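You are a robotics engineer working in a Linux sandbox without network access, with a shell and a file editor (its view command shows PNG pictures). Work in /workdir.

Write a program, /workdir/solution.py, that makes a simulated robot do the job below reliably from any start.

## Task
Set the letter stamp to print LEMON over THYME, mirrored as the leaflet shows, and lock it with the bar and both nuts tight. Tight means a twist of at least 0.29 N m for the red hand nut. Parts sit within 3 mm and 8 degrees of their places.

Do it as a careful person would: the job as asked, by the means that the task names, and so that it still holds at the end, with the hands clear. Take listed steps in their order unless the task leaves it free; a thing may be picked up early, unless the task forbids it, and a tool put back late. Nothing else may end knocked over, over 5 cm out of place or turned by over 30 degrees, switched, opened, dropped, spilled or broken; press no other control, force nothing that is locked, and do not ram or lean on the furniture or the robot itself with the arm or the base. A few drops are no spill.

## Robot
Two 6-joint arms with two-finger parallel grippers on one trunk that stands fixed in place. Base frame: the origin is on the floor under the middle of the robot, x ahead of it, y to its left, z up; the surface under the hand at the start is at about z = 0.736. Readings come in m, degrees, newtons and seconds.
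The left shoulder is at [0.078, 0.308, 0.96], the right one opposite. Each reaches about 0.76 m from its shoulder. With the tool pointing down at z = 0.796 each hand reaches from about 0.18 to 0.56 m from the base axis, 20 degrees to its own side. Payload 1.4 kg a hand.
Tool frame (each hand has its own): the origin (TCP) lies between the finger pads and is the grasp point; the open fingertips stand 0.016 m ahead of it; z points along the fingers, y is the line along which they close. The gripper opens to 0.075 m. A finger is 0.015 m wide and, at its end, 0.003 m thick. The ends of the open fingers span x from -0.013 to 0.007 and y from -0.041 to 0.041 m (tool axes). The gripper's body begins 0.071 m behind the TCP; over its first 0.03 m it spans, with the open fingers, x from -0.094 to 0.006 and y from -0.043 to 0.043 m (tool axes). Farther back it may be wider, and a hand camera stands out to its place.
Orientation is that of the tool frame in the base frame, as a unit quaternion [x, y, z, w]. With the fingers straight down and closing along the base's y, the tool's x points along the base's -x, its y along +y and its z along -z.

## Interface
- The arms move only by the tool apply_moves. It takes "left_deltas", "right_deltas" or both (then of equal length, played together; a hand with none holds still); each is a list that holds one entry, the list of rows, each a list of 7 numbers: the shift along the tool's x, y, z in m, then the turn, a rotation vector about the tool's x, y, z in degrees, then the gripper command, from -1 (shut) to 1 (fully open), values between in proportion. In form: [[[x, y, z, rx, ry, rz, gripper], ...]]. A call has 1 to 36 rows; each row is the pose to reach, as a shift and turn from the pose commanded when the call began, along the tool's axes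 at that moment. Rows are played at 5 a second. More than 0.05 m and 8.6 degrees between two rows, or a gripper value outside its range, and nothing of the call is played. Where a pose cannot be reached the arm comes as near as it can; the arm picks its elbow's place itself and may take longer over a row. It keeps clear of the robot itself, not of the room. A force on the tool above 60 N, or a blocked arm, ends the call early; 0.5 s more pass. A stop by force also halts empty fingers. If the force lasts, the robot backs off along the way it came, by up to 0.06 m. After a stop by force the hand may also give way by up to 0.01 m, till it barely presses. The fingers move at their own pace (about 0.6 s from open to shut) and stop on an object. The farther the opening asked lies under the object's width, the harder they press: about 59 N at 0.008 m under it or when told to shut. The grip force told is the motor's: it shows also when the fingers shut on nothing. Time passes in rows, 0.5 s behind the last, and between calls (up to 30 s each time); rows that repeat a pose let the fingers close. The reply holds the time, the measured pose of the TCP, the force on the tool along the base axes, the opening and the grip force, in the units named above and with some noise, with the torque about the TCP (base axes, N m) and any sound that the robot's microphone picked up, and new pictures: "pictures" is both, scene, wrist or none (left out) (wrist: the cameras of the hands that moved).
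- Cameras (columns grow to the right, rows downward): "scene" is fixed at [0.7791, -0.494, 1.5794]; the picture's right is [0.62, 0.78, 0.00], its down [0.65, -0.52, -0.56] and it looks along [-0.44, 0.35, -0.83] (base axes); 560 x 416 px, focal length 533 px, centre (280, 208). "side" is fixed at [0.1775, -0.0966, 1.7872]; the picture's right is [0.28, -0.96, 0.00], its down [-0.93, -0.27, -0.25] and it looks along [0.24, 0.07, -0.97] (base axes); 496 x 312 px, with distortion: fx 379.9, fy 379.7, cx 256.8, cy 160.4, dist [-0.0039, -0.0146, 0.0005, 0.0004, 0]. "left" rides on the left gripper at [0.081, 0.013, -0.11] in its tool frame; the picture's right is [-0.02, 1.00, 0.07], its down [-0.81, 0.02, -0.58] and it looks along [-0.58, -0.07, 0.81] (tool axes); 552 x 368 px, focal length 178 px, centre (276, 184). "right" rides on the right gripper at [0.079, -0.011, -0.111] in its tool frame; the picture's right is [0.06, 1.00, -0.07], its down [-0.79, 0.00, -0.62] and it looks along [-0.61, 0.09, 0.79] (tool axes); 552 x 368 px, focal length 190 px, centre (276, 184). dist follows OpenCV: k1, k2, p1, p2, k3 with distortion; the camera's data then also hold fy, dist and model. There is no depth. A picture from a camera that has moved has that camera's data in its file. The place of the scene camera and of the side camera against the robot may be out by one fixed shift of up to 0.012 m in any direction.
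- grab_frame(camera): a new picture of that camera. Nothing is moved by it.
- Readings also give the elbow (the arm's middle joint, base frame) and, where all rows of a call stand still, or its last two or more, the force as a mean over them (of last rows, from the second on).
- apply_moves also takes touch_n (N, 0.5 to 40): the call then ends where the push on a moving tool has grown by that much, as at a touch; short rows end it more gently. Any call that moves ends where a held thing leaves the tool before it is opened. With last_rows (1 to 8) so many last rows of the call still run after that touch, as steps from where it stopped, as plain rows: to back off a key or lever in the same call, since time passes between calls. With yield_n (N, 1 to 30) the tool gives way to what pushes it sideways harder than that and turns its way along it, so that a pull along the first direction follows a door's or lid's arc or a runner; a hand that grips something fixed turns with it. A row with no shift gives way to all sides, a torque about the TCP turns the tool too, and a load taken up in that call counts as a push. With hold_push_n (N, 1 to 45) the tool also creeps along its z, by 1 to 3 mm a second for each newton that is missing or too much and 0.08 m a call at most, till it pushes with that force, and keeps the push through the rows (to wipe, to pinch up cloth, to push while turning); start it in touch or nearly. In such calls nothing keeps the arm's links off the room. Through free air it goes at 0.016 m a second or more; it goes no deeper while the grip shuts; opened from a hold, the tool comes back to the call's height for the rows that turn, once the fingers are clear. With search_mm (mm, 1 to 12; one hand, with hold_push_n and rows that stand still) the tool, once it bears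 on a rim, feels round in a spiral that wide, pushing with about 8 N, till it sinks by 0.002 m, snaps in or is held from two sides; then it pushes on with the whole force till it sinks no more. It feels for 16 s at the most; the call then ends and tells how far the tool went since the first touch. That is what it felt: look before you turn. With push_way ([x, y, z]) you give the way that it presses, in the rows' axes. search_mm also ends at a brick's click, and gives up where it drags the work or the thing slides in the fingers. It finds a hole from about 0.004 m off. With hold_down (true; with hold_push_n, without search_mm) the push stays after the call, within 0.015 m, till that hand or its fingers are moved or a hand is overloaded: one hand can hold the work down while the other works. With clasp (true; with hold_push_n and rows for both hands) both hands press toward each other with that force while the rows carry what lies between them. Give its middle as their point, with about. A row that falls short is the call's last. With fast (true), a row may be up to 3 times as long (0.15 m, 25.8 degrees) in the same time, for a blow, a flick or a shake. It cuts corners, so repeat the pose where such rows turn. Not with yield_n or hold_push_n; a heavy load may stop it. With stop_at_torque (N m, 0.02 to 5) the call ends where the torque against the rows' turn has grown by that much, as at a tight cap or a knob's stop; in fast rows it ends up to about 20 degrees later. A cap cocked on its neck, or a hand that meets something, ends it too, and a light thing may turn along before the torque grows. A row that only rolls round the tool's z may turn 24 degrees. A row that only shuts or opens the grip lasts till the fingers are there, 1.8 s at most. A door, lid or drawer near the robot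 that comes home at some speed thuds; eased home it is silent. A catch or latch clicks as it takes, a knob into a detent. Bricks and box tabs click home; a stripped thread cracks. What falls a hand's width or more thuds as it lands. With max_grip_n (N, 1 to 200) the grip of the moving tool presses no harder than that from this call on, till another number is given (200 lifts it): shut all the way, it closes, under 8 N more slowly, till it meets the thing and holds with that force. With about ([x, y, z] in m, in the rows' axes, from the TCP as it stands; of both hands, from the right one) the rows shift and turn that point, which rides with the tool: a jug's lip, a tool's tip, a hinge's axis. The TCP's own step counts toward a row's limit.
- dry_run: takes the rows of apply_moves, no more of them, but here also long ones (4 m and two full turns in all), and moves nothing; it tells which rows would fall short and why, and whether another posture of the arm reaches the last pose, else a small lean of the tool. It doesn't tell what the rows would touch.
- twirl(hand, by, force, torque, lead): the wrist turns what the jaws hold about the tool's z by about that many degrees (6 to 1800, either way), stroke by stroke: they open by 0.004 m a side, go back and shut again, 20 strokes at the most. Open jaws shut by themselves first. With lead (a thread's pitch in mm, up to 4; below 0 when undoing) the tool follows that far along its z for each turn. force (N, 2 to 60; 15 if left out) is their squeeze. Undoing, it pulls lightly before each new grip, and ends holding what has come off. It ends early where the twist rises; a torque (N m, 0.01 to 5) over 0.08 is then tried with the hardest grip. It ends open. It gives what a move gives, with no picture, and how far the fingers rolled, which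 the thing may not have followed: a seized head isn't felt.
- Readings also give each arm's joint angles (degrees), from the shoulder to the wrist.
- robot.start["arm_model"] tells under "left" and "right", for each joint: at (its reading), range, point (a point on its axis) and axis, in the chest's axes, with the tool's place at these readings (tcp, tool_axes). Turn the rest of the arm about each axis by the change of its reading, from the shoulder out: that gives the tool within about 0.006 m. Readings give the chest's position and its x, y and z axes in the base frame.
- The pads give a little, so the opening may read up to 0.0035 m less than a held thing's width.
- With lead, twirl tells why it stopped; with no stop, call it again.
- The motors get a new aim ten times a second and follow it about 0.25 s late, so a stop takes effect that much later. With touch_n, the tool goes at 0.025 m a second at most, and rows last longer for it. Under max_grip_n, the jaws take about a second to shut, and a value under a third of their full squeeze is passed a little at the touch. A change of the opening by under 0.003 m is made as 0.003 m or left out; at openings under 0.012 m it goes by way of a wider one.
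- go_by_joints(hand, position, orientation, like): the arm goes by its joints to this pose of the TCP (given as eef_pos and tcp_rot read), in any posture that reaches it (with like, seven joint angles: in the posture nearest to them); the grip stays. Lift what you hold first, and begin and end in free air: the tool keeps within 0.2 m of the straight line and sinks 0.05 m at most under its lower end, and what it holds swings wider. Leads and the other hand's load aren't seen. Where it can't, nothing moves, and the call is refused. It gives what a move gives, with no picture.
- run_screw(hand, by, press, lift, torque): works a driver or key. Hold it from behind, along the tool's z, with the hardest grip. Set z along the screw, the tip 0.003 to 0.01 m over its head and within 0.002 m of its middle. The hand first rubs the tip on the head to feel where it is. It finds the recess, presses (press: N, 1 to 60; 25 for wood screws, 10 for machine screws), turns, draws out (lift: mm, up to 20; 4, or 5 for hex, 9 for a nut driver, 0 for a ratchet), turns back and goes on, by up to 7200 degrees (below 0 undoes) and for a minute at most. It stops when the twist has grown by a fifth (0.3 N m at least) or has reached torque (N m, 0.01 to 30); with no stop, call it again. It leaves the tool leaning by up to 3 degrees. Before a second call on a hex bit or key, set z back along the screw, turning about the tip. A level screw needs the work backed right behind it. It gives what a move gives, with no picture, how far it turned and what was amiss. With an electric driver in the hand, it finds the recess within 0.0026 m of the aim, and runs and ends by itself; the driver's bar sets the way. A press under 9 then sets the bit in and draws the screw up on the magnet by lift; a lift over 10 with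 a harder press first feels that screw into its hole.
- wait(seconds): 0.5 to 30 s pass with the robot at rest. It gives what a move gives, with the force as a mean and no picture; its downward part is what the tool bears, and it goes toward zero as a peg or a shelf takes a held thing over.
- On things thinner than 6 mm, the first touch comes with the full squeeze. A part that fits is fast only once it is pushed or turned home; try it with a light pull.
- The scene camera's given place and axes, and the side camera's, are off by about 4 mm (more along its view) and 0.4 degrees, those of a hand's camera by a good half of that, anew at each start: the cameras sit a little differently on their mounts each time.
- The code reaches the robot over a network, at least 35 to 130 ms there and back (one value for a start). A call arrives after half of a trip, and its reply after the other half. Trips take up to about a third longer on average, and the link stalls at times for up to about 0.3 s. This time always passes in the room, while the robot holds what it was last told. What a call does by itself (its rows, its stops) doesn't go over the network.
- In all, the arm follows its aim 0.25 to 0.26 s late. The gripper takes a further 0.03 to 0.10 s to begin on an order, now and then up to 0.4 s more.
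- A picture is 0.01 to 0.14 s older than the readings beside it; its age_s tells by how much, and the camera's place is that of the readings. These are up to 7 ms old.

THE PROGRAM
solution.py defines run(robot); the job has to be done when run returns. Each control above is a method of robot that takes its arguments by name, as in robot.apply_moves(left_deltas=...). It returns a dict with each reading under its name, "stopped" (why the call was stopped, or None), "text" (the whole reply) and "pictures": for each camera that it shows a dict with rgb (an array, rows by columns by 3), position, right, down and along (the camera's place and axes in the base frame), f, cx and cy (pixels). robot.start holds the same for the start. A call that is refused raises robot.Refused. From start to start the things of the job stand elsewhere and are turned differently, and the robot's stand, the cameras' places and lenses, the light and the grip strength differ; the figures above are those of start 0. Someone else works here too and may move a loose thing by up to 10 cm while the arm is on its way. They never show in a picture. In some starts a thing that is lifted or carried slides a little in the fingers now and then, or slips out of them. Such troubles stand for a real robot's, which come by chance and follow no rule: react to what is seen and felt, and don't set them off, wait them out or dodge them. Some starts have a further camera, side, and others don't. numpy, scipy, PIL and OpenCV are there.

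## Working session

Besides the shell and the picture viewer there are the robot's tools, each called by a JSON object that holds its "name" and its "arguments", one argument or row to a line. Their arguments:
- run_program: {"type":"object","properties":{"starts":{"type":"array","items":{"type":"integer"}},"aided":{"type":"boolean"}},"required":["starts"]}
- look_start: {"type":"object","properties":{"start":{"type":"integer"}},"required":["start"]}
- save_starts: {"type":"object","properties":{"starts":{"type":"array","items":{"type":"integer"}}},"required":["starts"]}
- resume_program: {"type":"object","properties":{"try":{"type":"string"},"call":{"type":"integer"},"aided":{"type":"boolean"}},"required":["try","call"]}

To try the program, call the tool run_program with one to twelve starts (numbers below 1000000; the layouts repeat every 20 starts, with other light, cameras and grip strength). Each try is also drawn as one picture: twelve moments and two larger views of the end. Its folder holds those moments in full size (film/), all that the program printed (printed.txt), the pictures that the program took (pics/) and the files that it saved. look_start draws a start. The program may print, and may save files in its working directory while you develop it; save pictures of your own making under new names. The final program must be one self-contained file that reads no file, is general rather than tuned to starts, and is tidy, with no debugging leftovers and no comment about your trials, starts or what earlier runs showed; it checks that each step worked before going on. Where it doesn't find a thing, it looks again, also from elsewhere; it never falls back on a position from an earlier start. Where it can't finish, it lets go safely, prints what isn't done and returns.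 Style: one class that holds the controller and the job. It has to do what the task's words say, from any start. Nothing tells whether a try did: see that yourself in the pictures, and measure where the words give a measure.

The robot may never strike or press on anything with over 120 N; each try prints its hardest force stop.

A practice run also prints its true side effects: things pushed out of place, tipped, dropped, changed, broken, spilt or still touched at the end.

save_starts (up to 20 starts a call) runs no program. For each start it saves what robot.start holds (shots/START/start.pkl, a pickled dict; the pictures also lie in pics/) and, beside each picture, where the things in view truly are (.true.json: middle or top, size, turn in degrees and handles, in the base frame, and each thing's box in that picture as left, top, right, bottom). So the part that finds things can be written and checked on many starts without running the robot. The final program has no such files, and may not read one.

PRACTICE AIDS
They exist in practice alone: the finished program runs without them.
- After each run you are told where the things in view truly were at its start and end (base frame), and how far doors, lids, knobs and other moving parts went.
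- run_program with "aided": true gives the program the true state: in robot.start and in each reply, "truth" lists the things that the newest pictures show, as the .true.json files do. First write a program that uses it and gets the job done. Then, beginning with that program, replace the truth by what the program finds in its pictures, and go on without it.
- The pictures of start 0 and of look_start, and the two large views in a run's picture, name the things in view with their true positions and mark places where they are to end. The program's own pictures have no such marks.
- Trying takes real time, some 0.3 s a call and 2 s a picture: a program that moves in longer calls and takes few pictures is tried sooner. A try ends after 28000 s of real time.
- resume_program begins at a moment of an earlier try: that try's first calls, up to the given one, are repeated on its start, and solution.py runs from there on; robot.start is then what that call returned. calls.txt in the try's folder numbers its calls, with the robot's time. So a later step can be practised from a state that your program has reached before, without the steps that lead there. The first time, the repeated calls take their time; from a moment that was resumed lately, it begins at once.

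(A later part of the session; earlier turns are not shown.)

```bash
cd /workdir; cat src/p7_plan.py src/p8_do.py
```

```text
    # ------------------------------------------------------------ planning

    def room_at(self, points, without=None, trust=0.0):
        """Distance from points to the nearest thing; the stamp counts as high as its type."""
        room = np.full(points.shape[:-1], 1.0)
        for thing in self.things:
            if thing is not without and thing.trust > trust:
                size = self.size_of(thing.name) * ([1, 1, 1.8] if thing.name == "stamp" else 1)
                room = np.minimum(room, gap(points, thing.pose, size))
        return room

    def effort(self, hand, poses):
        """Cost of bringing the tool to each pose and of lifting it from there; infinite where it can't be done."""
        cost, steep = np.full(poses.shape[:-2], np.inf), poses[..., 2, 2] < -0.55
        poses = poses[steep]
        cost[steep] = (strain(self.joints_for(hand, poses)) + 0.3 * strain(self.joints_for(hand, shift(z=0.03) @ poses))
                       + 2 * (1 + poses[:, 2, 2]) + np.where(self.in_bounds(hand, poses), 0, np.inf))
        for failed in self.arms[hand].failed_grasps:
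            cost[steep] += 2 * np.exp(-(((poses - failed) / [0.7, 0.7, 0.7, 0.03])**2).sum((1, 2)))
        return cost

    def crowding(self, poses, opening, thing):
        """Cost of how near the open hand comes to other things at each pose."""
        room = self.room_at(carry_points(poses, gripper_points(opening)), thing).min(-1)
        return (np.maximum(0.012 - room, 0) / 0.004)**3

    def fitting_effort(self, hand, seat, stamps):
        """Cost of fitting a part with each grip, for each pose of the stamp."""
        grips, place = grips_of(kind_of(seat[0]), self.scale), self.seat_pose(seat, stamps)
        usable = np.isfinite(grips.fitting)

        def effort(poses):
            return self.effort(hand, poses[:, None] @ grips.poses[usable])

        cost = np.tile(grips.fitting, (len(stamps), 1))
        if seat[0] in STROKES:
            cost[:, usable] += effort(place) + np.minimum(*(effort(place @ dipped(self.scale, side, 0, 0, 0)) for side in (-1, 1)))
        else:
            cost[:, usable] += 2 * effort(upright(hand, place) if seat[0] == "nut" else place)
        return cost

    def stamp_path(self, berth):
        return between(self.stamp.pose, berth, np.linspace(0, 1, 9))

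    def room_by_path(self, points, berth):
        return np.min([gap(points, pose, self.size_of("stamp")) for pose in self.stamp_path(berth)], 0)

    def resting_places(self, thing):
        """Poses in which a part could be put down for a while, and their costs."""
        spots = self.ground.places[::5, ::5][self.ground.footing[::5, ::5] > 0.02]
        spots = spots + np.outer(self.ground_at(self.ground.mats, spots), [0, 0, MAT * MM])
        attitudes = turn(2, np.arange(0, 360, 15))
        if thing.pose[2, 2] < 0.7:
            lying = shift(*-self.middle_of(thing)[:2], -lowest(thing.pose, self.corners_of(thing.name))) @ thing.pose
            attitudes = np.concatenate([attitudes, attitudes @ lying])
        poses = shift(*spots.T)[:, None] @ attitudes
        length = self.size_of(thing.name)[0] / 2 - 0.01
        points = carry_points(poses, np.outer(np.linspace(-length, length, 7) if thing.name == "bar" else [0], [1, 0, 0]))
        room = np.minimum.reduce([self.room_at(points, thing), self.room_by_path(points, self.berth),
                                  self.ground_at(self.ground.footing, points) + 0.012]).min(-1)
        cost = np.where(room > 0.03, (np.maximum(0.055 - room, 0) / 0.02)**2, np.inf)
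        tiles = np.round(spots[:, :2] / 0.06) @ [1, 100]
        order = np.argsort(cost.min(1) + 0.1 * spots[:, 0])
        chosen = order[np.unique(tiles[order], return_index=True)[1]]
        usable = np.isfinite(cost[chosen])
        return poses[chosen][usable], cost[chosen][usable]

    def plan(self, thing, seat, direct=True):
        """The best hand and grip for a part, and where to put it down if it can't go to its seat in that grip."""
        grips = grips_of(kind_of(thing.name), self.scale)
        turns = turn(2, np.arange(0, 360, SYMMETRY.get(thing.name, 360)))
        opening = grips.widths.max() + FINGER_ROOM

        def efforts(poses):
            return np.concatenate([self.effort(hand, poses[..., None, :, :] @ grips.poses) + grips.carrying for hand in HANDS], -1)

        slacks = np.array([0, -10, 10, -20, 20] if thing.name != "bar" and thing.pose[2, 2] > 0.7 else [0])
        starts = (thing.pose @ turns[:, None] @ turn(2, slacks)).reshape(-1, 4, 4)
        takes = efforts(starts) + np.tile(slacks / 7, len(turns))[:, None]**2
        which, ways = np.nonzero(np.isfinite(takes))
        takes[which, ways] += self.crowding(starts[which] @ grips.poses[ways % len(grips.poses)], opening, thing)
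        fits = np.concatenate([self.fitting_effort(hand, seat, self.berth[None])[0] for hand in HANDS])
        take = takes.min(0)
        choices = [((take + fits).min() if direct else np.inf, (take + fits).argmin(), None)]
        if choices[0][0] > take.min() + fits.min() + RELAY_COST:
            spots, spot_costs = self.resting_places(thing)
            rests = efforts(spots) + spot_costs[:, None]
            retakes = np.min([rests] + [efforts(spots @ other) + spot_costs[:, None] for other in turns[1:]], 0)
            onward = fits
            for _ in range(3):
                relays = RELAY_COST + rests + np.minimum((retakes + onward).min(1, keepdims=True), 50)
                onward = np.minimum(fits, relays.min(0, initial=np.inf))
            total = take + relays
            which, ways = np.unravel_index(np.argsort(total, axis=None)[:300], total.shape)
            costs = total[which, ways] + self.crowding(spots[which] @ grips.poses[ways % len(grips.poses)], opening, thing)
            choices += zip(costs, ways, spots[which])
        cost, way, spot = min(choices, key=lambda choice: choice[0])
        if np.isinf(cost):
            raise RuntimeError(f"the {thing.name} is out of reach")
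        hand, k = divmod(way, len(grips.poses))
        same, slack = divmod(takes[:, way].argmin(), len(slacks))
        thing.pose = thing.pose @ turns[same]
        note("plan", thing.name, HANDS[hand], "cost", cost, "take", take[way], "grip", k, "slack", slacks[slack], "tilt", np.degrees(np.arccos(-(thing.pose @ grips.poses[k])[2, 2].clip(-1, 1))), "direct" if spot is None else spot[:2, 3])
        return SimpleNamespace(hand=HANDS[hand], grip=grips.poses[k], slack=slacks[slack], width=grips.widths[k], spot=spot)

    def workload(self, stamps):
        """Cost of the rest of the job for each pose of the stamp; a part on the far side has to be handed over."""
        cost = np.zeros(len(stamps))
        for seat in SEATS[len(self.fitted):]:
            places = [thing.pose[:3, 3] for thing in self.things if thing.name == seat[0]] or [self.stamp.pose[:3, 3]]
            cost += np.min([self.fitting_effort(hand, seat, stamps).min(1)
                            + 0.5 * RELAY_COST * np.mean(norm((places - ARM_BASE[hand])[:, :2], axis=1) > 0.55) for hand in HANDS], 0)
        return cost

    def in_the_way(self, berth):
        return [thing for thing in self.things if thing is not self.stamp and thing.trust and self.room_by_path(
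            apply(thing.pose, box_points(*self.corners_of(thing.name)[[4, 1]], 0.03)), berth).min() < 0.012]

    def choose_berth(self):
        """The best place for the stamp, and the hand and grip that carry it there."""
        grips = grips_of("stamp", self.scale)
        length, width, _ = self.size_of("stamp")
        spots = self.ground.places[::4, ::4][(self.ground.footing * (1 - self.ground.mats))[::4, ::4] > width / 2]
        berths = (shift(*spots.T)[:, None] @ turn(2, np.arange(0, 360, 10))).reshape(-1, 4, 4)
        rim = carry_points(berths, box_points((-length / 2, -width / 2, 0), (length / 2, width / 2, 0), 0.02))
        footing = self.ground_at(self.ground.footing * (1 - self.ground.mats), rim).min(1)
        berths, footing = berths[footing > 0.006], footing[footing > 0.006]
        work = self.workload(berths) + (np.maximum(0.025 - footing, 0) / 0.008)**2
        best = np.argsort(work)[:400]
        best = best[np.isfinite(work[best])]
        choices = []
        for _ in range(1 if self.fitted else 2):
            self.stamp.pose = self.stamp.pose @ turn(2, 0 if self.fitted else 180)
            start = self.stamp.pose
            choices.append((self.workload(start[None])[0] - RELAY_COST, start, start, None, 0))
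            clearing = np.array([0.7 * RELAY_COST * len(self.in_the_way(berth)) for berth in berths[best]])
            way = norm(to_vector(inv(start) @ berths[best]) * [8, 8, 8, 0, 0, 0.02], axis=1)
            for hand in HANDS:
                take = (self.effort(hand, start @ grips.poses) + grips.carrying
                        + self.crowding(start @ grips.poses, 0.025, self.stamp))
                cost = (work[best] + clearing + way)[:, None] + take + self.effort(hand, berths[best][:, None] @ grips.poses)
                if cost.size:
                    which, k = np.unravel_index(cost.argmin(), cost.shape)
                    choices.append((cost.min(), start, berths[best][which], hand, k))
        cost, self.stamp.pose, self.berth, hand, k = min(choices, key=lambda choice: choice[0])
        note("berth", cost, "work", self.workload(self.berth[None]), self.berth[:2, 3], heading(self.berth[:, 0]), "from", self.stamp.pose[:2, 3], heading(self.stamp.pose[:, 0]), hand, k, [t.name for t in self.in_the_way(self.berth)])
        if np.isinf(cost):
            raise RuntimeError("the stamp can't be brought within reach")
        return SimpleNamespace(hand=hand, grip=grips.poses[k], slack=0, width=grips.widths[k], spot=self.berth)

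    # ------------------------------------------------------------ picking up and putting down

    def contact_height(self, hand, aimed):
        """How far above the pose aimed at lies what the tool presses on; the readings miss a fifth of the arm's give."""
        return 1.25 * (self.tool(hand) - aimed)[2, 3]

    def touch_down(self, hand, pose):
        """Lowers the tool past the pose at which it should touch; gives how far above that pose it did."""
        for depth in (0.005, 0.009, 0.013):
            self.glide(hand, shift(z=-depth) @ pose, speed=0.025)
            pressed = self.contact_height(hand, shift(z=-depth) @ pose)
            note("  touch", (pressed - depth) * 1000, "pressed", pressed * 1000, self.reply[hand + "_ft_force"])
            if pressed > 0.003:
                break
        return pressed - depth

    def check_load(self, view):
        """Finds in a picture how the load sits between the fingers."""
        load = self.arms[view.hand].load
        in_tool = SimpleNamespace(**{**vars(view), "pose": self.mount(view.hand)})
        spread = [4, 1, 0.1, 0.1, 0.1, 0.3] if load.name == "bar" else [3, 0.5, 0.3, 0.1, 0.1, 0.1]
        match = match_part(in_tool, load.name, self.scale, load.held, spread, (2, 1))
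        note("  load", match.score, to_vector(shift(z=-PAD) @ match.pose @ inv(load.held) @ shift(z=PAD)) / VECTOR_UNIT)
        snap(match, "load")  #dev
        if match.score > 0.3:
            load.held = match.pose

    def pick(self, thing, plan):
        """Closes in on a thing by sight, feels for the surface under it if there is room, and lifts it."""
        hand, arm, grip = plan.hand, self.arms[plan.hand], turn(2, plan.slack) @ plan.grip
        opening = max(plan.width, self.size_of("block")[1] * (thing.name in STROKES)) + FINGER_ROOM
        low = lowest(thing.pose @ grip, finger_corners(1, 0)) - lowest(thing.pose, self.corners_of(thing.name))
        deep = shift(z=[-low - 0.005]) @ thing.pose @ grip
        feel = low < 0.008 or plan.spot is None and self.effort(hand, deep) + self.crowding(deep, opening, thing) < 12
        arm.opening = OPEN
        arm.failed_grasps.append(thing.pose @ grip)
        self.move_over(hand, thing.pose @ grip)
        for height in (0.025, 0.007 - low if feel else 0):
            view = self.look(hand)
            if thing is self.stamp:
                self.require_stamp(view)
            elif not self.confirm(view, thing):
                thing.checked = False
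                raise InterruptedError("a part was not in its place")
            arm.opening = opening if feel else plan.width + FINGER_ROOM
            self.settle(hand, shift(z=height) @ thing.pose @ grip, 0.002 + abs(height) / 5)
        if feel:
            thing.pose = along_ray(thing.pose, view.pose, self.touch_down(hand, shift(z=-low) @ thing.pose @ grip))
            self.settle(hand, shift(z=max(0.001 - low, 0)) @ thing.pose @ grip, 0.0015)
        tool = self.tool(hand)
        self.set_fingers(hand, SHUT)
        thing.held, thing.width = inv(tool) @ thing.pose @ turn(2, plan.slack), plan.width
        thing.held[1, 3] = inv(plan.grip)[1, 3]
        note("  grip", self.reply[hand + "_opening"] * 1000, plan.width * 1000, self.reply[hand + "_grasp_force"], (thing.held - inv(plan.grip))[:3, 3] * 1000)
        if not -0.004 < self.reply[hand + "_opening"] - plan.width < 0.0025:
            self.set_fingers(hand, plan.width + FINGER_ROOM)
            thing.checked = False
            raise InterruptedError("the grip missed")
        arm.load = thing
        arm.failed_grasps.pop()
        if thing is not self.stamp:
            self.rise(hand)

    def release(self, hand, room=FINGER_ROOM):
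        arm = self.arms[hand]
        load, arm.load = arm.load, None
        load.pose = self.tool(hand) @ load.held
        self.set_fingers(hand, load.width + room)
        self.rise(hand)
        self.set_fingers(hand, OPEN)

    def set_down(self, hand, spot):
        load = self.arms[hand].load
        self.move_over(hand, spot @ inv(load.held))
        self.check_load(self.look(hand))
        self.settle(hand, shift(z=0.007) @ spot @ inv(load.held), 0.003)
        height = self.touch_down(hand, spot @ inv(load.held))
        self.glide(hand, shift(z=height - 0.001) @ spot @ inv(load.held))
        self.release(hand)
        load.pose[2, 3] = spot[2, 3]
        load.checked = self.confirm(self.look(hand), load) and load.name != "?"

    def put_aside(self, hand):
        """Puts the load down in the best free place."""
        load = self.arms[hand].load
        spots, costs = self.resting_places(load)
        costs = costs + self.effort(hand, spots @ inv(load.held))
        best = np.argsort(costs)[:100]
        costs = costs[best] + self.crowding(spots[best] @ inv(load.held), load.width + FINGER_ROOM, load)
        if not np.isfinite(costs).any():
            raise RuntimeError(f"there is no room to put the {load.name} down")
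        self.set_down(hand, spots[best[costs.argmin()]])

    def require_stamp(self, view):
        """Makes sure that the stamp is still about where it was, and finds how the load sits."""
        before, hand = self.stamp.pose, view.hand
        if self.arms[hand].load:
            self.check_load(view)
        if not self.locate_stamp(view):
            view = self.view_from_above([hand], before[:3, 3], 0.28, TRAVEL_HEIGHT)
            if not (view and self.locate_stamp(view)):
                raise RuntimeError("the stamp is not in view")
        elif norm((self.stamp.pose - before)[:3, 3]) < 0.02:
            return
        raise InterruptedError("the stamp was not in its place")

    def arrange_stamp(self):
        """One step toward a stamp within good reach: clears a part away or carries the stamp; True once it is there."""
        plan = self.choose_berth()
        if plan.hand is None:
            return True
        obstacles = self.in_the_way(plan.spot)
        if obstacles and all(thing.checked for thing in obstacles):
            seat = next(seat for seat in SEATS if kind_of(seat[0]) == kind_of(obstacles[0].name))
            relay = self.plan(obstacles[0], seat, direct=False)
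            self.pick(obstacles[0], relay)
            self.set_down(relay.hand, relay.spot)
        for thing in obstacles:
            if not thing.checked:
                self.examine(thing)
        if obstacles:
            return False
        self.pick(self.stamp, plan)
        path = self.stamp_path(plan.spot) @ inv(self.stamp.held)
        self.glide(plan.hand, *shift(z=0.018) @ path[::4], speed=0.05)
        self.touch_down(plan.hand, path[-1])
        self.release(plan.hand)
        self.require_stamp(self.look(plan.hand))
        return self.workload(self.stamp.pose[None])[0] < self.workload(plan.spot[None])[0] + 3 * RELAY_COST

    # ------------------------------------------------------------ fitting the parts

    def load_offset(self, hand, seat):
        """Shift and turn of the load from its seat."""
        return to_vector(inv(self.seat_pose(seat)) @ self.tool(hand) @ self.arms[hand].load.held)

    def guide(self, hand, *poses, speed=0.025):
        """Moves the load along straight lines."""
        self.glide(hand, *(pose @ inv(self.arms[hand].load.held) for pose in poses), speed=speed)

    def gauge_load(self, hand, pose):
        """Rests the load in a pose, to learn what a picture hardly tells: how far it is from the camera."""
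        load = self.arms[hand].load
        self.guide(hand, shift(z=0.007) @ pose, speed=0.06)
        height, tool = self.touch_down(hand, pose @ inv(load.held)), self.tool(hand)
        load.held = inv(tool) @ along_ray(tool @ load.held, tool @ self.mount(hand), -height)

    def aim_at(self, hand, seat):
        """Renews the stamp's pose from close by, but keeps the height at which the seat was felt."""
        felt = self.seat_pose(seat)[2, 3]
        self.locate_stamp(self.look(hand))
        self.stamp.pose = shift(z=felt - self.seat_pose(seat)[2, 3]) @ self.stamp.pose

    def press_along(self, hand, poses):
        """Moves the load through poses; gives the height at which it ends."""
        path = poses @ inv(self.arms[hand].load.held)
        self.follow(hand, path[1:])
        return poses[-1, 2, 3] + self.contact_height(hand, path[-1])

    def insert_block(self, hand, seat, attempt):
        """Dips one corner of the tilted block into the pocket, slides it into the pocket's corner and rights it there."""
        def poses(side, *steps):
            return self.seat_pose(seat) @ [dipped(self.scale, side, *step) for step in steps]

        load, liked = self.arms[hand].load, np.sign(seat[2]) * (-1)**attempt
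        side = min((-1, 1), key=lambda side: (side != liked) + self.effort(hand, poses(side, (0, 0, 0)) @ inv(load.held))[0])
        self.gauge_load(hand, *poses(side, (-7, 0, 0, 0)))
        self.guide(hand, *poses(side, (-5, 0, 5, 0), (0, 4, 5)), speed=0.04)
        self.aim_at(hand, seat)
        path = poses(side, *INSERTION)
        self.settle(hand, path[0] @ inv(load.held), 0.0015)
        height = self.press_along(hand, path) - self.seat_pose(seat)[2, 3]
        note("  insert", side, height * 1000, self.load_offset(hand, seat) / VECTOR_UNIT, self.reply[hand + "_ft_force"])
        return height < 0.004

    def stud_top(self, hand, seat):
        """Pose of the top of the stud that a part goes onto first, turned as the part is then."""
        top = self.seat_pose((None, seat[1] or STUD_X, 0, PLATE + STUD))
        return upright(hand, top, -90) if seat[0] == "nut" else top

    def hook_on(self, hand, seat, attempt, ending):
        """Slides the tilted load over the stud until its hole catches; gives how far down the stud `ending` takes it."""
        load, hole = self.arms[hand].load, (seat[0] == "bar") * STUD_X * self.scale * MM
        self.guide(hand, hooked(self.stud_top(hand, seat), hole, *HOOKING[0] + [0, 0, 3, 0, 0]), speed=0.04)
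        self.aim_at(hand, seat)
        top = self.stud_top(hand, seat) @ shift(y=(0, 0, 0.0025, -0.0025)[attempt])
        path = hooked(top, hole, *np.concatenate([HOOKING, ending[1:]]).T)
        self.settle(hand, path[0] @ inv(load.held), 0.0015)
        depth = top[2, 3] - self.press_along(hand, path) - path[-1, 2, 0] * hole
        note("  hook", depth * 1000, self.load_offset(hand, seat) / VECTOR_UNIT, self.reply[hand + "_ft_force"], spy(self, hand, seat))
        return depth

    def rub_home(self, hand, pose):
        """Rubs with the shut fingertips on what lies under them until it has sunk to the given pose."""
        self.arms[hand].opening = SHUT
        self.move_over(hand, pose)
        height = 0.02
        self.settle(hand, shift(z=height + 0.007) @ pose, 0.002)
        for radius in (0, 0, 0.004, 0.004, 0.006, 0.006, 0.008, 0.008, 0):
            angles = np.linspace(0, 4 * np.pi, 21)
            if radius:
                self.follow(hand, shift(radius * np.cos(angles), radius * np.sin(angles), height - 0.004) @ pose)
            height += self.touch_down(hand, shift(z=height) @ pose)
            if height < 0.004:
                return True
        return False

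    def lay_bar(self, hand, seat, attempt):
        """Hooks the held end of the bar onto its stud, lowers the bar between the rows and feels whether it is down."""
        load = self.arms[hand].load
        sinking = wobble(tween((0, *HOOKING[-1]), (6, -2, 0, -7, 12, 0), (28, *LOWERING[0])), [0, 4, 0, 0, 0], 10)
        if self.hook_on(hand, seat, attempt, sinking) < 0.007:
            return False
        path = hooked(self.stud_top(hand, seat), STUD_X * self.scale * MM, *wobble(LOWERING, [3.5, 0, 0, 0, 0], 14).T)
        height = self.press_along(hand, path) - self.seat_pose(seat)[2, 3]
        note("  lower", height * 1000, self.load_offset(hand, seat) / VECTOR_UNIT, self.reply[hand + "_ft_force"], spy(self, hand, seat))
        if height < 0.008:
            self.release(hand, 0.007)
            self.aim_at(hand, seat)
            grasp = self.seat_pose(seat) @ inv(load.held)
            if self.rub_home(hand, self.on_far_end(grasp)):
                return True
            self.rise(hand)
            self.aim_at(hand, seat)
            self.arms[hand].opening = load.width + FINGER_ROOM
            self.move_over(hand, self.seat_pose(seat) @ inv(load.held))
            self.settle(hand, self.seat_pose(seat) @ shift(z=0.002) @ inv(load.held), 0.002)
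            self.set_fingers(hand, SHUT)
            self.arms[hand].load = load
        raise InterruptedError("the bar did not go down")

    def on_far_end(self, grasp):
        """The pose, turned like `grasp`, in which the fingertips rest on the far end of the seated bar."""
        spot = self.seat_pose((None, -56, 0, PLATE + SIZE["bar"][2]))[:3, 3]
        return shift(*spot[:2] - apply(grasp, [0, 0, 0.016])[:2], spot[2] - lowest(grasp, finger_corners(1, 0))) @ grasp

    def start_nut(self, hand, seat, attempt):
        """Hooks the nut onto its stud and gives it half a turn under light pressure, so that the thread takes."""
        self.gauge_load(hand, hooked(self.stud_top(hand, seat), 0, 5.5, 0, 0))
        self.guide(hand, hooked(self.stud_top(hand, seat), 0, 5.5, 0, 6))
        righting = tween((0, *HOOKING[-1]), (12, -4, 0, -6, 0, 0), (16, 0, 0, -6, 0, 0), (30, 0, 0, -6, 0, 0), (34, 0, 0, -8, 0, 0))
        if self.hook_on(hand, seat, attempt, wobble(wobble(righting, [0, 3, 0, 0, 0], 8), [3, 0, 0, 0, 0], 11)) < 0.0015:
            return False
        self.press_along(hand, upright(hand, shift(z=-0.01) @ self.stud_top(hand, seat), 180 * ease(30) - 90))
        note("  started", spy(self, hand, seat))
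        return True

    def tighten(self, seat):
        """Screws a nut down in half turns, then by a few degrees at a time; pressing on it keeps the stamp from turning along."""
        def poses(roll, press=0.0):
            return upright(hand, self.seat_pose(seat) @ shift(z=0.002 - press), roll) @ grip

        hand = min(HANDS, key=lambda hand: self.fitting_effort(hand, seat, self.stamp.pose[None]).min() + self.arms[hand].parked)
        arm, grip, width = self.arms[hand], grips_of("nut", self.scale).poses[NUT_GRIP], self.size_of("nut")[0]
        self.move_over(hand, poses(-90))
        self.require_stamp(self.look(hand))
        arm.opening = width + FINGER_ROOM
        self.glide(hand, poses(-90, -0.025))
        self.settle(hand, poses(-90), 0.0015)
        roll, press, drags = -90, 0.009, [0.1]
        for _ in range(20):
            self.set_fingers(hand, SHUT)
            if abs(self.reply[hand + "_opening"] - width) > 0.004:
                raise InterruptedError("the grip missed the nut")
            twist = 0.0
            while roll < 89:
                self.glide(hand, poses(roll, press))
                if twist < 0.1 and self.follow(hand, poses(np.append(np.arange(roll + 5, 90, 5), 90), press), stop_at_torque=0.15):
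                    drags.append(self.reply[hand + "_torque"][2])
                    roll = 90
                    note("  stroke", self.reply[hand + "_opening"] * 1000, self.reply[hand + "_torque"], self.reply[hand + "_ft_force"], press * 1000, spy(self, hand, seat))
                    break
                roll = to_vector(inv(poses(0)) @ self.tool(hand))[5] + 2 if twist < 0.1 else roll + 2
                self.follow(hand, poses(np.array([roll - 2, roll - 1, roll, roll, roll]), press))
                twist = self.reply[hand + "_torque"][2] - np.median(drags)
                press = np.clip(press + (32 - self.reply[hand + "_ft_force"][2]) / 4000, 0.006, 0.022)
                note("  step", roll, twist, self.reply[hand + "_torque"], self.reply[hand + "_ft_force"], to_vector(inv(poses(0)) @ self.tool(hand))[5], spy(self, hand, seat))
                if twist > TIGHT:
                    break
            self.set_fingers(hand, width + FINGER_ROOM)
            if twist > TIGHT:
                return True
            self.follow(hand, poses(roll - 180 * ease(12)[1:]))
            roll -= 180
            self.aim_at(hand, seat)
        raise InterruptedError("the nut did not tighten")

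    def fit_part(self, seat):
        """One step toward a fitted part: brings it nearer or fits it; True once it is in its seat."""
        self.berth = self.stamp.pose
        thing = self.find(seat[0])
        plan = self.plan(thing, seat, direct=thing.name == seat[0])
        self.pick(thing, plan)
        hand = plan.hand
        if plan.spot is not None:
            self.set_down(hand, plan.spot)
            return False
        way = {"block": self.insert_block, "bar": self.lay_bar, "nut": self.start_nut}[kind_of(seat[0])]
        for attempt in range(4):
            place = upright(hand, self.seat_pose(seat), -90) if seat[0] == "nut" else self.seat_pose(seat)
            self.move_over(hand, place @ inv(thing.held))
            self.require_stamp(self.look(hand))
            if way(hand, seat, attempt):
                break
        else:
            raise InterruptedError("a part did not go in")
        if self.arms[hand].load:
            self.release(hand, 0.007)
        self.forget(thing)
        self.fitted += (seat,)
        self.locate_stamp(self.look(hand))
        note("FITTED", seat, seated(self, seat))
        return True

    # ------------------------------------------------------------ the job

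    def recover(self):
        """Frees and raises both hands."""
        for hand, arm in self.arms.items():
            load, opening = arm.load, self.reply[hand + "_opening"]
            if load and opening < 0.4 * load.width:
                arm.load, load.checked = None, False
                load.pose = shift(*(self.tool(hand) @ load.held)[:2, 3], self.table) @ turn(2, heading((self.tool(hand) @ load.held)[:, 0]))
                note("DROPPED", load.name)
            elif load and load is self.stamp:
                self.touch_down(hand, shift(z=self.table - (self.tool(hand) @ load.held)[2, 3]) @ self.tool(hand))
                self.release(hand)
            elif load:
                self.put_aside(hand)
            elif arm.opening == SHUT and opening > 0.003:
                self.set_fingers(hand, opening + 0.008)
            self.rise(hand)

    def persist(self, step, *arguments, tries=8):
        for _ in range(tries):
            try:
                self.recover()
                keep(self)  #dev
                if step(*arguments):
                    return
            except InterruptedError as setback:
                note("SETBACK", setback)
        raise RuntimeError("too many setbacks")

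    def work(self):
        if not restore(self):  #dev
            self.persist(self.look_round)
        if not self.fitted:  #dev
            self.persist(self.arrange_stamp, tries=16)
        if self.fitted and self.fitted[-1][0] == "nut":  #dev
            self.persist(self.tighten, self.fitted[-1])  #dev
        for seat in SEATS[len(self.fitted):]:
            self.persist(self.fit_part, seat)
            if seat[0] == "nut":
                self.persist(self.tighten, seat)
        self.recover()
        keep(self)  #dev
        for hand in HANDS:
            self.park(hand)


def run(robot):
    StampSetter(robot).work()
```

```bash
cd /workdir; cat src/p6_look.py
```

```text
    # ------------------------------------------------------------ the look round

    def spot_stamp(self):
        """Rough pose of the stamp: the one on which the cameras agree best."""
        shape, found = shape_of("stamp", self.scale, self.fitted), []
        for camera in self.robot.start["pictures"]:
            if camera in HANDS:
                view = self.look(camera)
            else:
                picture = self.robot.grab_frame(camera=camera)["pictures"][camera]
                view = make_view(picture, camera_pose(picture))
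            poses = shift(0.5, 0, self.table) @ turn(2, np.arange(-180, 0, 10))
            for likeness, guess in seek(view, shape, poses, self.table + PLATE * MM, 0.36, 0.003, 3):
                match = fit(view, shape, guess, [15, 15, 15, 3, 3, 10])
                found.append((likeness * (0.3 + match.score) * match.seen, guess))
        support = [sum(score for score, other in found if norm(other[:3, 3] - pose[:3, 3]) < 0.04) + own for own, pose in found]
        note("spot", max(support, default=0))
        return found[np.argmax(support)][1] if max(support, default=0) > 0.7 else None

    def survey(self, x, y):
        """Pictures of the table round a point, from many postures of both arms."""
        views = []
        for hand in HANDS:
            side = np.sign(ARM_BASE[hand][1])
            across = np.linspace(np.clip(y + side * 0.36, -0.48, 0.48), y / 2 + side * 0.04, 4)
            spots = ([(x - 0.14, y, 0) for y in across] + [(x, y, side * roll) for roll in (-80, 0, 80)]
                     + [(x + 0.1, y, side * 70) for y in across[::-1]] + [(x - 0.02, y, side * -60) for y in across[:3]])
            views += [self.view_from_above([hand], np.array([*spot, self.table + PLATE * MM]), 0.19, 0.11, roll)
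                      for *spot, roll in spots]
        return [view for view in views if view]

    def place_of(self, sighting):
        """Pose of what a picture showed, by the present knowledge of the arm's errors and the parts' scale."""
        local = sighting.local.copy()
        local[:3, 3] *= self.scale / sighting.scale
        return sighting.view.pose @ local

    def calibrate(self, views, groups):
        """Finds the arms' errors, the table's height and the parts' scale with which the sightings of each thing agree."""
        sightings = [sighting for group in groups for sighting in group]
        owner = np.repeat(np.arange(len(groups)), [len(group) for group in groups])
        local = np.array([sighting.local for sighting in sightings])
        joints = np.array([sighting.view.joints for sighting in sightings])
        hands = np.array([sighting.view.hand for sighting in sightings])
        scales = np.array([sighting.scale for sighting in sightings])
        noise = np.diag(np.square([0.8, 0.8, 0.8, 0.25, 0.25, 0.25]))
        weights = np.array([inv(np.linalg.cholesky(inv(sighting.firmness + 1e-4 * np.eye(6)) + noise)) for sighting in sightings])
        yaws = np.array([heading(self.place_of(sighting)[:, 0]) for sighting in sightings])
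        periods = np.array([SYMMETRY.get(sighting.name, 180) for sighting in sightings])
        places = np.array([[*self.place_of(group[0])[:2, 3] / MM, 0, heading(self.place_of(group[0])[:, 0])] for group in groups])
        flips = np.round((yaws - places[owner, 3]) / periods) * periods
        lifts = np.array([0.3 if group[0].name == "stamp" else 2.0 for group in groups])

        def adopt(values):
            for hand, errors in zip(HANDS, values[2:34].reshape(2, -1)):
                self.arms[hand].errors = errors * ERROR_SPREAD
            self.table, self.scale = ROUGH_TABLE_HEIGHT + 0.007 * values[0], 1 + 0.05 * values[1]
            return values[34:].reshape(-1, 4)

        def residuals(values, tolerance):
            x, y, lift, yaw = adopt(values)[owner].T
            seen = local.copy()
            seen[:, :3, 3] *= (self.scale / scales)[:, None]
            for hand in HANDS:
                seen[hands == hand] = self.true_pose(hand, joints[hands == hand]) @ self.mount(hand) @ seen[hands == hand]
            error = to_vector(shift(-x * MM, -y * MM, -self.table - lift * MM) @ seen @ turn(2, -yaw - flips)) / VECTOR_UNIT
            error = np.einsum("nij,nj->ni", weights, error)
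            error /= (1 + (error**2).sum(1, keepdims=True) / tolerance**2)**0.42
            return np.concatenate([error.ravel(), values[:34], values[36::4] / lifts])

        values = np.concatenate([[(self.table - ROUGH_TABLE_HEIGHT) / 0.007, (self.scale - 1) / 0.05],
                                 *(self.arms[hand].errors / ERROR_SPREAD for hand in HANDS), places.ravel()])
        for tolerance in (10, 3):
            values = least_squares(residuals, values, args=(tolerance,), max_nfev=20, ftol=1e-4).x
        adopt(values)
        note("calib", len(sightings), self.table * 1000, self.scale * 100)
        for view in views:
            view.pose = self.true_pose(view.hand, view.joints) @ self.mount(view.hand)

    def sight_stamp(self, view, poses, reach, rises=(0,)):
        """The stamp in a picture, sought round the given poses; at several heights while the arm's errors are unknown."""
        shape = shape_of("stamp", self.scale, self.fitted)
        found = [item for rise in rises
                 for item in seek(view, shape, shift(z=rise) @ poses, poses[0, 2, 3] + rise + PLATE * MM, reach, 0.003)]
        likeness, guess = max(found, key=lambda item: item[0], default=(0, None))
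        spread = [15, 15, 15, 4, 4, 10] if len(rises) > 1 else [8, 8, 2, 0.4, 0.4, 6]
        return [match_part(view, "stamp", self.scale, guess, spread, (2, 1), self.fitted)] if likeness > 0.3 else []

    def group(self, sightings, tolerance, label=str):
        """Sightings that show one and the same thing, the clearest first."""
        groups = []
        for sighting in sorted(sightings, key=lambda sighting: -sighting.quality):
            gaps = [norm((self.place_of(sighting) - self.place_of(group[0]))[:2, 3])
                    if label(group[0].name) == label(sighting.name) else np.inf for group in groups]
            if min(gaps, default=np.inf) < tolerance:
                groups[np.argmin(gaps)].append(sighting)
            else:
                groups.append([sighting])
        return groups

    def sight_all(self, views, kinds):
        return [sighting for view, kind in product(views, kinds)
                for sighting in sight(view, kind, np.array([*view.pose[:2, 3], self.table]), 0.24, self.scale, 2.0)]

    def middle_of(self, thing):
        return apply(thing.pose, [0, 0, self.size_of(thing.name)[2] / 2])

    def enlist(self, views, sightings):
        """Adds the things that the sightings show, and as unread blocks of no trust whatever else stands out."""
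        clutter, places = mosaic(views, np.array([*self.middle, self.table + 0.008]), GROUND_CELL, standing_out)
        clutter, found = blur(clutter, 1.5), []
        for group in self.group(sightings, 0.008, kind_of):
            weights = np.array([(item.quality - 0.5) * (0.25 / norm(item.local[:3, 3]))**4 for item in group])
            votes = [weights[[other.name == item.name for other in group]].sum() for item in group]
            best = group[np.argmax(votes + 0.01 * weights)]
            if max(votes) > 0.6 or self.ground_at(clutter, self.place_of(best)[:3, 3]) > 0.2:
                found.append(SimpleNamespace(name=best.name, pose=self.place_of(best), trust=max(votes), checked=False))
        found.sort(key=lambda thing: (thing.name != "stamp", -thing.trust))
        found += [SimpleNamespace(name="?", pose=shift(*places[at][:2], self.table), trust=0.0, checked=False)
                  for at in peaks(clutter, 0.25, 3, 80)]
        for thing in found:
            x, y = thing.pose[:2, 3] - self.middle
            room = self.room_at(thing.pose[:3, 3], trust=-1)
            if room > 0.004 if thing.trust > 0.3 else room > 0.011 and -0.25 < x < 0.18 and abs(y) < 0.45:
                self.things.append(thing)

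    def map_ground(self, views):
        """Maps the mats and how far each point of the table lies from an edge of a mat or of the known table."""
        plan, places = mosaic(views, np.array([*self.middle, self.table]), GROUND_CELL,
                              lambda tone: np.dstack([tone[..., 1] - tone[..., 0], np.gradient(tone, axis=1)]))
        x, y = places[..., 0], places[..., 1]
        sure = np.array([self.middle_of(thing) for thing in self.things if thing.trust > 0.3])
        low, high = sure.min(0), np.maximum(sure.max(0), self.middle_of(self.stamp) + 0.09)
        self.limits[0] = high[0] + 0.025
        mats = np.zeros(x.shape, np.uint8)
        green = (plan[..., 0] > 0.4) & (x > low[0]) & (x < self.limits[0])
        for outline in cv2.findContours(green.astype(np.uint8), cv2.RETR_EXTERNAL, cv2.CHAIN_APPROX_SIMPLE)[0]:
            if cv2.contourArea(outline) * GROUND_CELL**2 > 0.003:
                cv2.fillConvexPoly(mats, np.round(cv2.boxPoints(cv2.minAreaRect(outline))).astype(np.int32), 1)
        edges = []
        for slope in np.arange(-0.2, 0.2, 0.01):
            nearest = (sure[:, 0] - slope * sure[:, 1]).min()
            line = np.round((nearest - x + slope * y) / GROUND_CELL)
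            edges += [(norm(plan[line == k, 1:].clip(-0.1, 0.1).sum(0)), slope, nearest - k * GROUND_CELL) for k in range(4, 36)]
        _, slope, front = max(edges)
        note("front edge", slope, front, max(edges)[0], np.median([e[0] for e in edges]))
        known = (x - slope * y > front + 0.008) & (x < high[0]) & (y > low[1] - 0.1) & (y < high[1] + 0.1)
        footing = sum(ndimage.distance_transform_edt(known & (mats == on), GROUND_CELL) for on in (0, 1))
        self.ground = SimpleNamespace(places=places, mats=mats, footing=footing)

    def ground_at(self, layer, points):
        """Values of a map of the table at the given points."""
        cells = np.round((points[..., :2] - self.middle) / GROUND_CELL * [1, -1]).astype(int) + len(layer) // 2
        return layer[cells[..., 1].clip(0, len(layer) - 1), cells[..., 0].clip(0, len(layer) - 1)]

    def look_round(self):
        """Finds the stamp, then the arms' errors, the loose parts and the free table."""
        for hand in HANDS:
            self.park(hand)
        rough = self.spot_stamp()
        if rough is None:
            raise RuntimeError("the stamp is not in view")
        self.middle = rough[:2, 3]
        self.limits = rough[[0, 1, 1], 3] + [0.11, -0.48, 0.48]
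        views = self.survey(*self.middle)
        self.views = views  #dev
        stamps = [sighting for view in views
                  for sighting in self.sight_stamp(view, rough @ turn(2, [-7, 0, 7]), 0.09, np.arange(-0.03, 0.04, 0.012))
                  if sighting.quality > 0.6]
        self.calibrate(views, [max(self.group(stamps, 0.06), key=len)])
        parts = self.sight_all(views, ("block", "nut", "bar"))
        for tolerance in (0.02, 0.01):
            self.calibrate(views, [group for group in self.group(stamps + parts, tolerance) if len(group) > 2])
        self.enlist(views, max(self.group(stamps, 0.008), key=len) + parts)
        self.stamp = self.things[0]
        self.map_ground(views)
        note("things", *[f"{t.name}:{t.trust:.2f}{versus(self, t)}" for t in self.things if t.trust or "FALSE" not in versus(self, t)], len(self.things))
        note("errors", *[self.arms[h].errors for h in HANDS])
        return True

    # ------------------------------------------------------------ keeping track of things

    def locate_stamp(self, view):
        """Renews the stamp's pose from a picture; False if the picture doesn't show it."""
        load = self.arms[view.hand].load
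        if load:
            fingers = np.concatenate([finger_corners(side, load.width) for side in (-1, 1)])
            for corners in (apply(load.held, self.corners_of(load.name, 0.002)), fingers):
                hide(view, apply(self.tool(view.hand), corners))
        guess = shift(*self.stamp.pose[:2, 3], self.table) @ turn(2, heading(self.stamp.pose[:, 0]))
        found = [match_part(view, "stamp", self.scale, guess, [8, 8, 2, 0.4, 0.4, 4], (2, 1), self.fitted)]
        found += self.sight_stamp(view, guess @ turn(2, [-5, 0, 5]), 0.03)
        if max(sighting.quality for sighting in found) < 0.55:
            found += self.sight_stamp(view, guess @ turn(2, np.arange(0, 360, 6)), 0.14)
        best = max(found, key=lambda sighting: sighting.quality)
        note("  stamp", [f.quality for f in found], best.seen, to_vector(inv(guess) @ best.pose) / VECTOR_UNIT)
        if best.quality > 0.42:
            self.stamp.pose = best.pose if self.fitted else nearest_turn("stamp", best.pose, guess)
        return best.quality > 0.42

    def confirm(self, view, thing):
        """Refines a loose thing's place from a close picture; False if the picture doesn't show it there, turned that way."""
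        top, coarse = thing.pose[2, 3] + self.size_of(thing.name)[2] * thing.pose[2, 2], thing.name == "bar"
        found = seek(view, shape_of(thing.name, self.scale), thing.pose[None], top, 0.012, 0.002 if coarse else 0.001)
        matches = [match_part(view, thing.name, self.scale, guess, (4, 4, 0.1, 0.05, 0.05, 1.5), (2, 1) if coarse else (1,))
                   for guess in [thing.pose] + [guess for _, guess in found]]
        best = max(matches, key=lambda match: match.quality)
        note("  confirm", thing.name, [m.quality for m in matches], best.score, best.detail, best.seen, to_vector(inv(thing.pose) @ best.pose) / VECTOR_UNIT)
        snap(best, "confirm")  #dev
        if best.quality > 0.45:
            thing.pose = best.pose
        return best.quality > 0.45

    def sight_near(self, view, thing):
        """The best sighting at a thing's place, or else one nearby that no other thing accounts for."""
        centre, kind = self.middle_of(thing), kind_of(thing.name)
        centre[2] = self.table + self.ground_at(self.ground.mats, centre) * MAT * MM
        for reach, least in ((0.02, 0.5), (0.14, 0.6))[:1 + (thing.trust > 0.3)]:
            found = [sighting for kind in ((kind, "?") if kind == "block" else (kind,))
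                     for sighting in sight(view, kind, centre, reach, self.scale)
                     if sighting.quality > least and self.room_at(self.middle_of(sighting), thing, 0.3) > 0.004]
            note("  near", thing.name, reach, [(f.name, f.quality) for f in found])
            if found:
                return max(found, key=lambda sighting: sighting.quality - 0.1 * (sighting.name == "?"))
        return None

    def examine(self, thing):
        """Looks at a thing from several sides until two readings agree; strikes it off the list if it isn't there."""
        readings, seen = [SimpleNamespace(**vars(thing))], False
        for roll in (None, -60, 60, 0):
            view = self.view_from_above(HANDS, self.middle_of(thing), 0.15, TRAVEL_HEIGHT, roll)
            best = view and self.sight_near(view, thing)
            if best:
                thing.name, thing.pose, thing.checked, seen = best.name, best.pose, True, True
                note("  at", versus(self, thing))
                if any(alike(best, reading, 0.008) for reading in readings):
                    thing.trust = 1.0
                    return
                readings.append(best)
            elif not seen and (thing.trust <= 0.3 or roll is not None):
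                break
        thing.trust = 0.1
        if not seen:
            self.forget(thing)

    def forget(self, thing):
        self.things = [other for other in self.things if other is not thing]

    def find(self, name):
        """The loose part of that name, or else a block that has yet to be stood up and read."""
        wanted = [seat[0] for seat in SEATS[len(self.fitted):]]
        for searches in range(3):
            if searches:
                views = self.survey(*self.middle)
                self.enlist(views, self.sight_all(views, [kind_of(name)]))
            while True:
                known = [thing for thing in self.things if thing.trust > 0.3]
                names = [thing.name for thing in known]
                for thing in known:
                    if thing.name == name and thing.checked:
                        return thing
                doubtful = [thing for thing in self.things if kind_of(thing.name) == kind_of(name) and not thing.checked
                            and (thing.name == name or thing.trust < 0.6 or names.count(thing.name) > wanted.count(thing.name))]
                if not doubtful:
                    break
                self.examine(max(doubtful, key=lambda thing: (thing.name == name, thing.name in wanted, thing.trust)))
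            if kind_of(name) == "block" and "?" in names:
                return known[names.index("?")]
        raise RuntimeError(f"no {name} was found")
```

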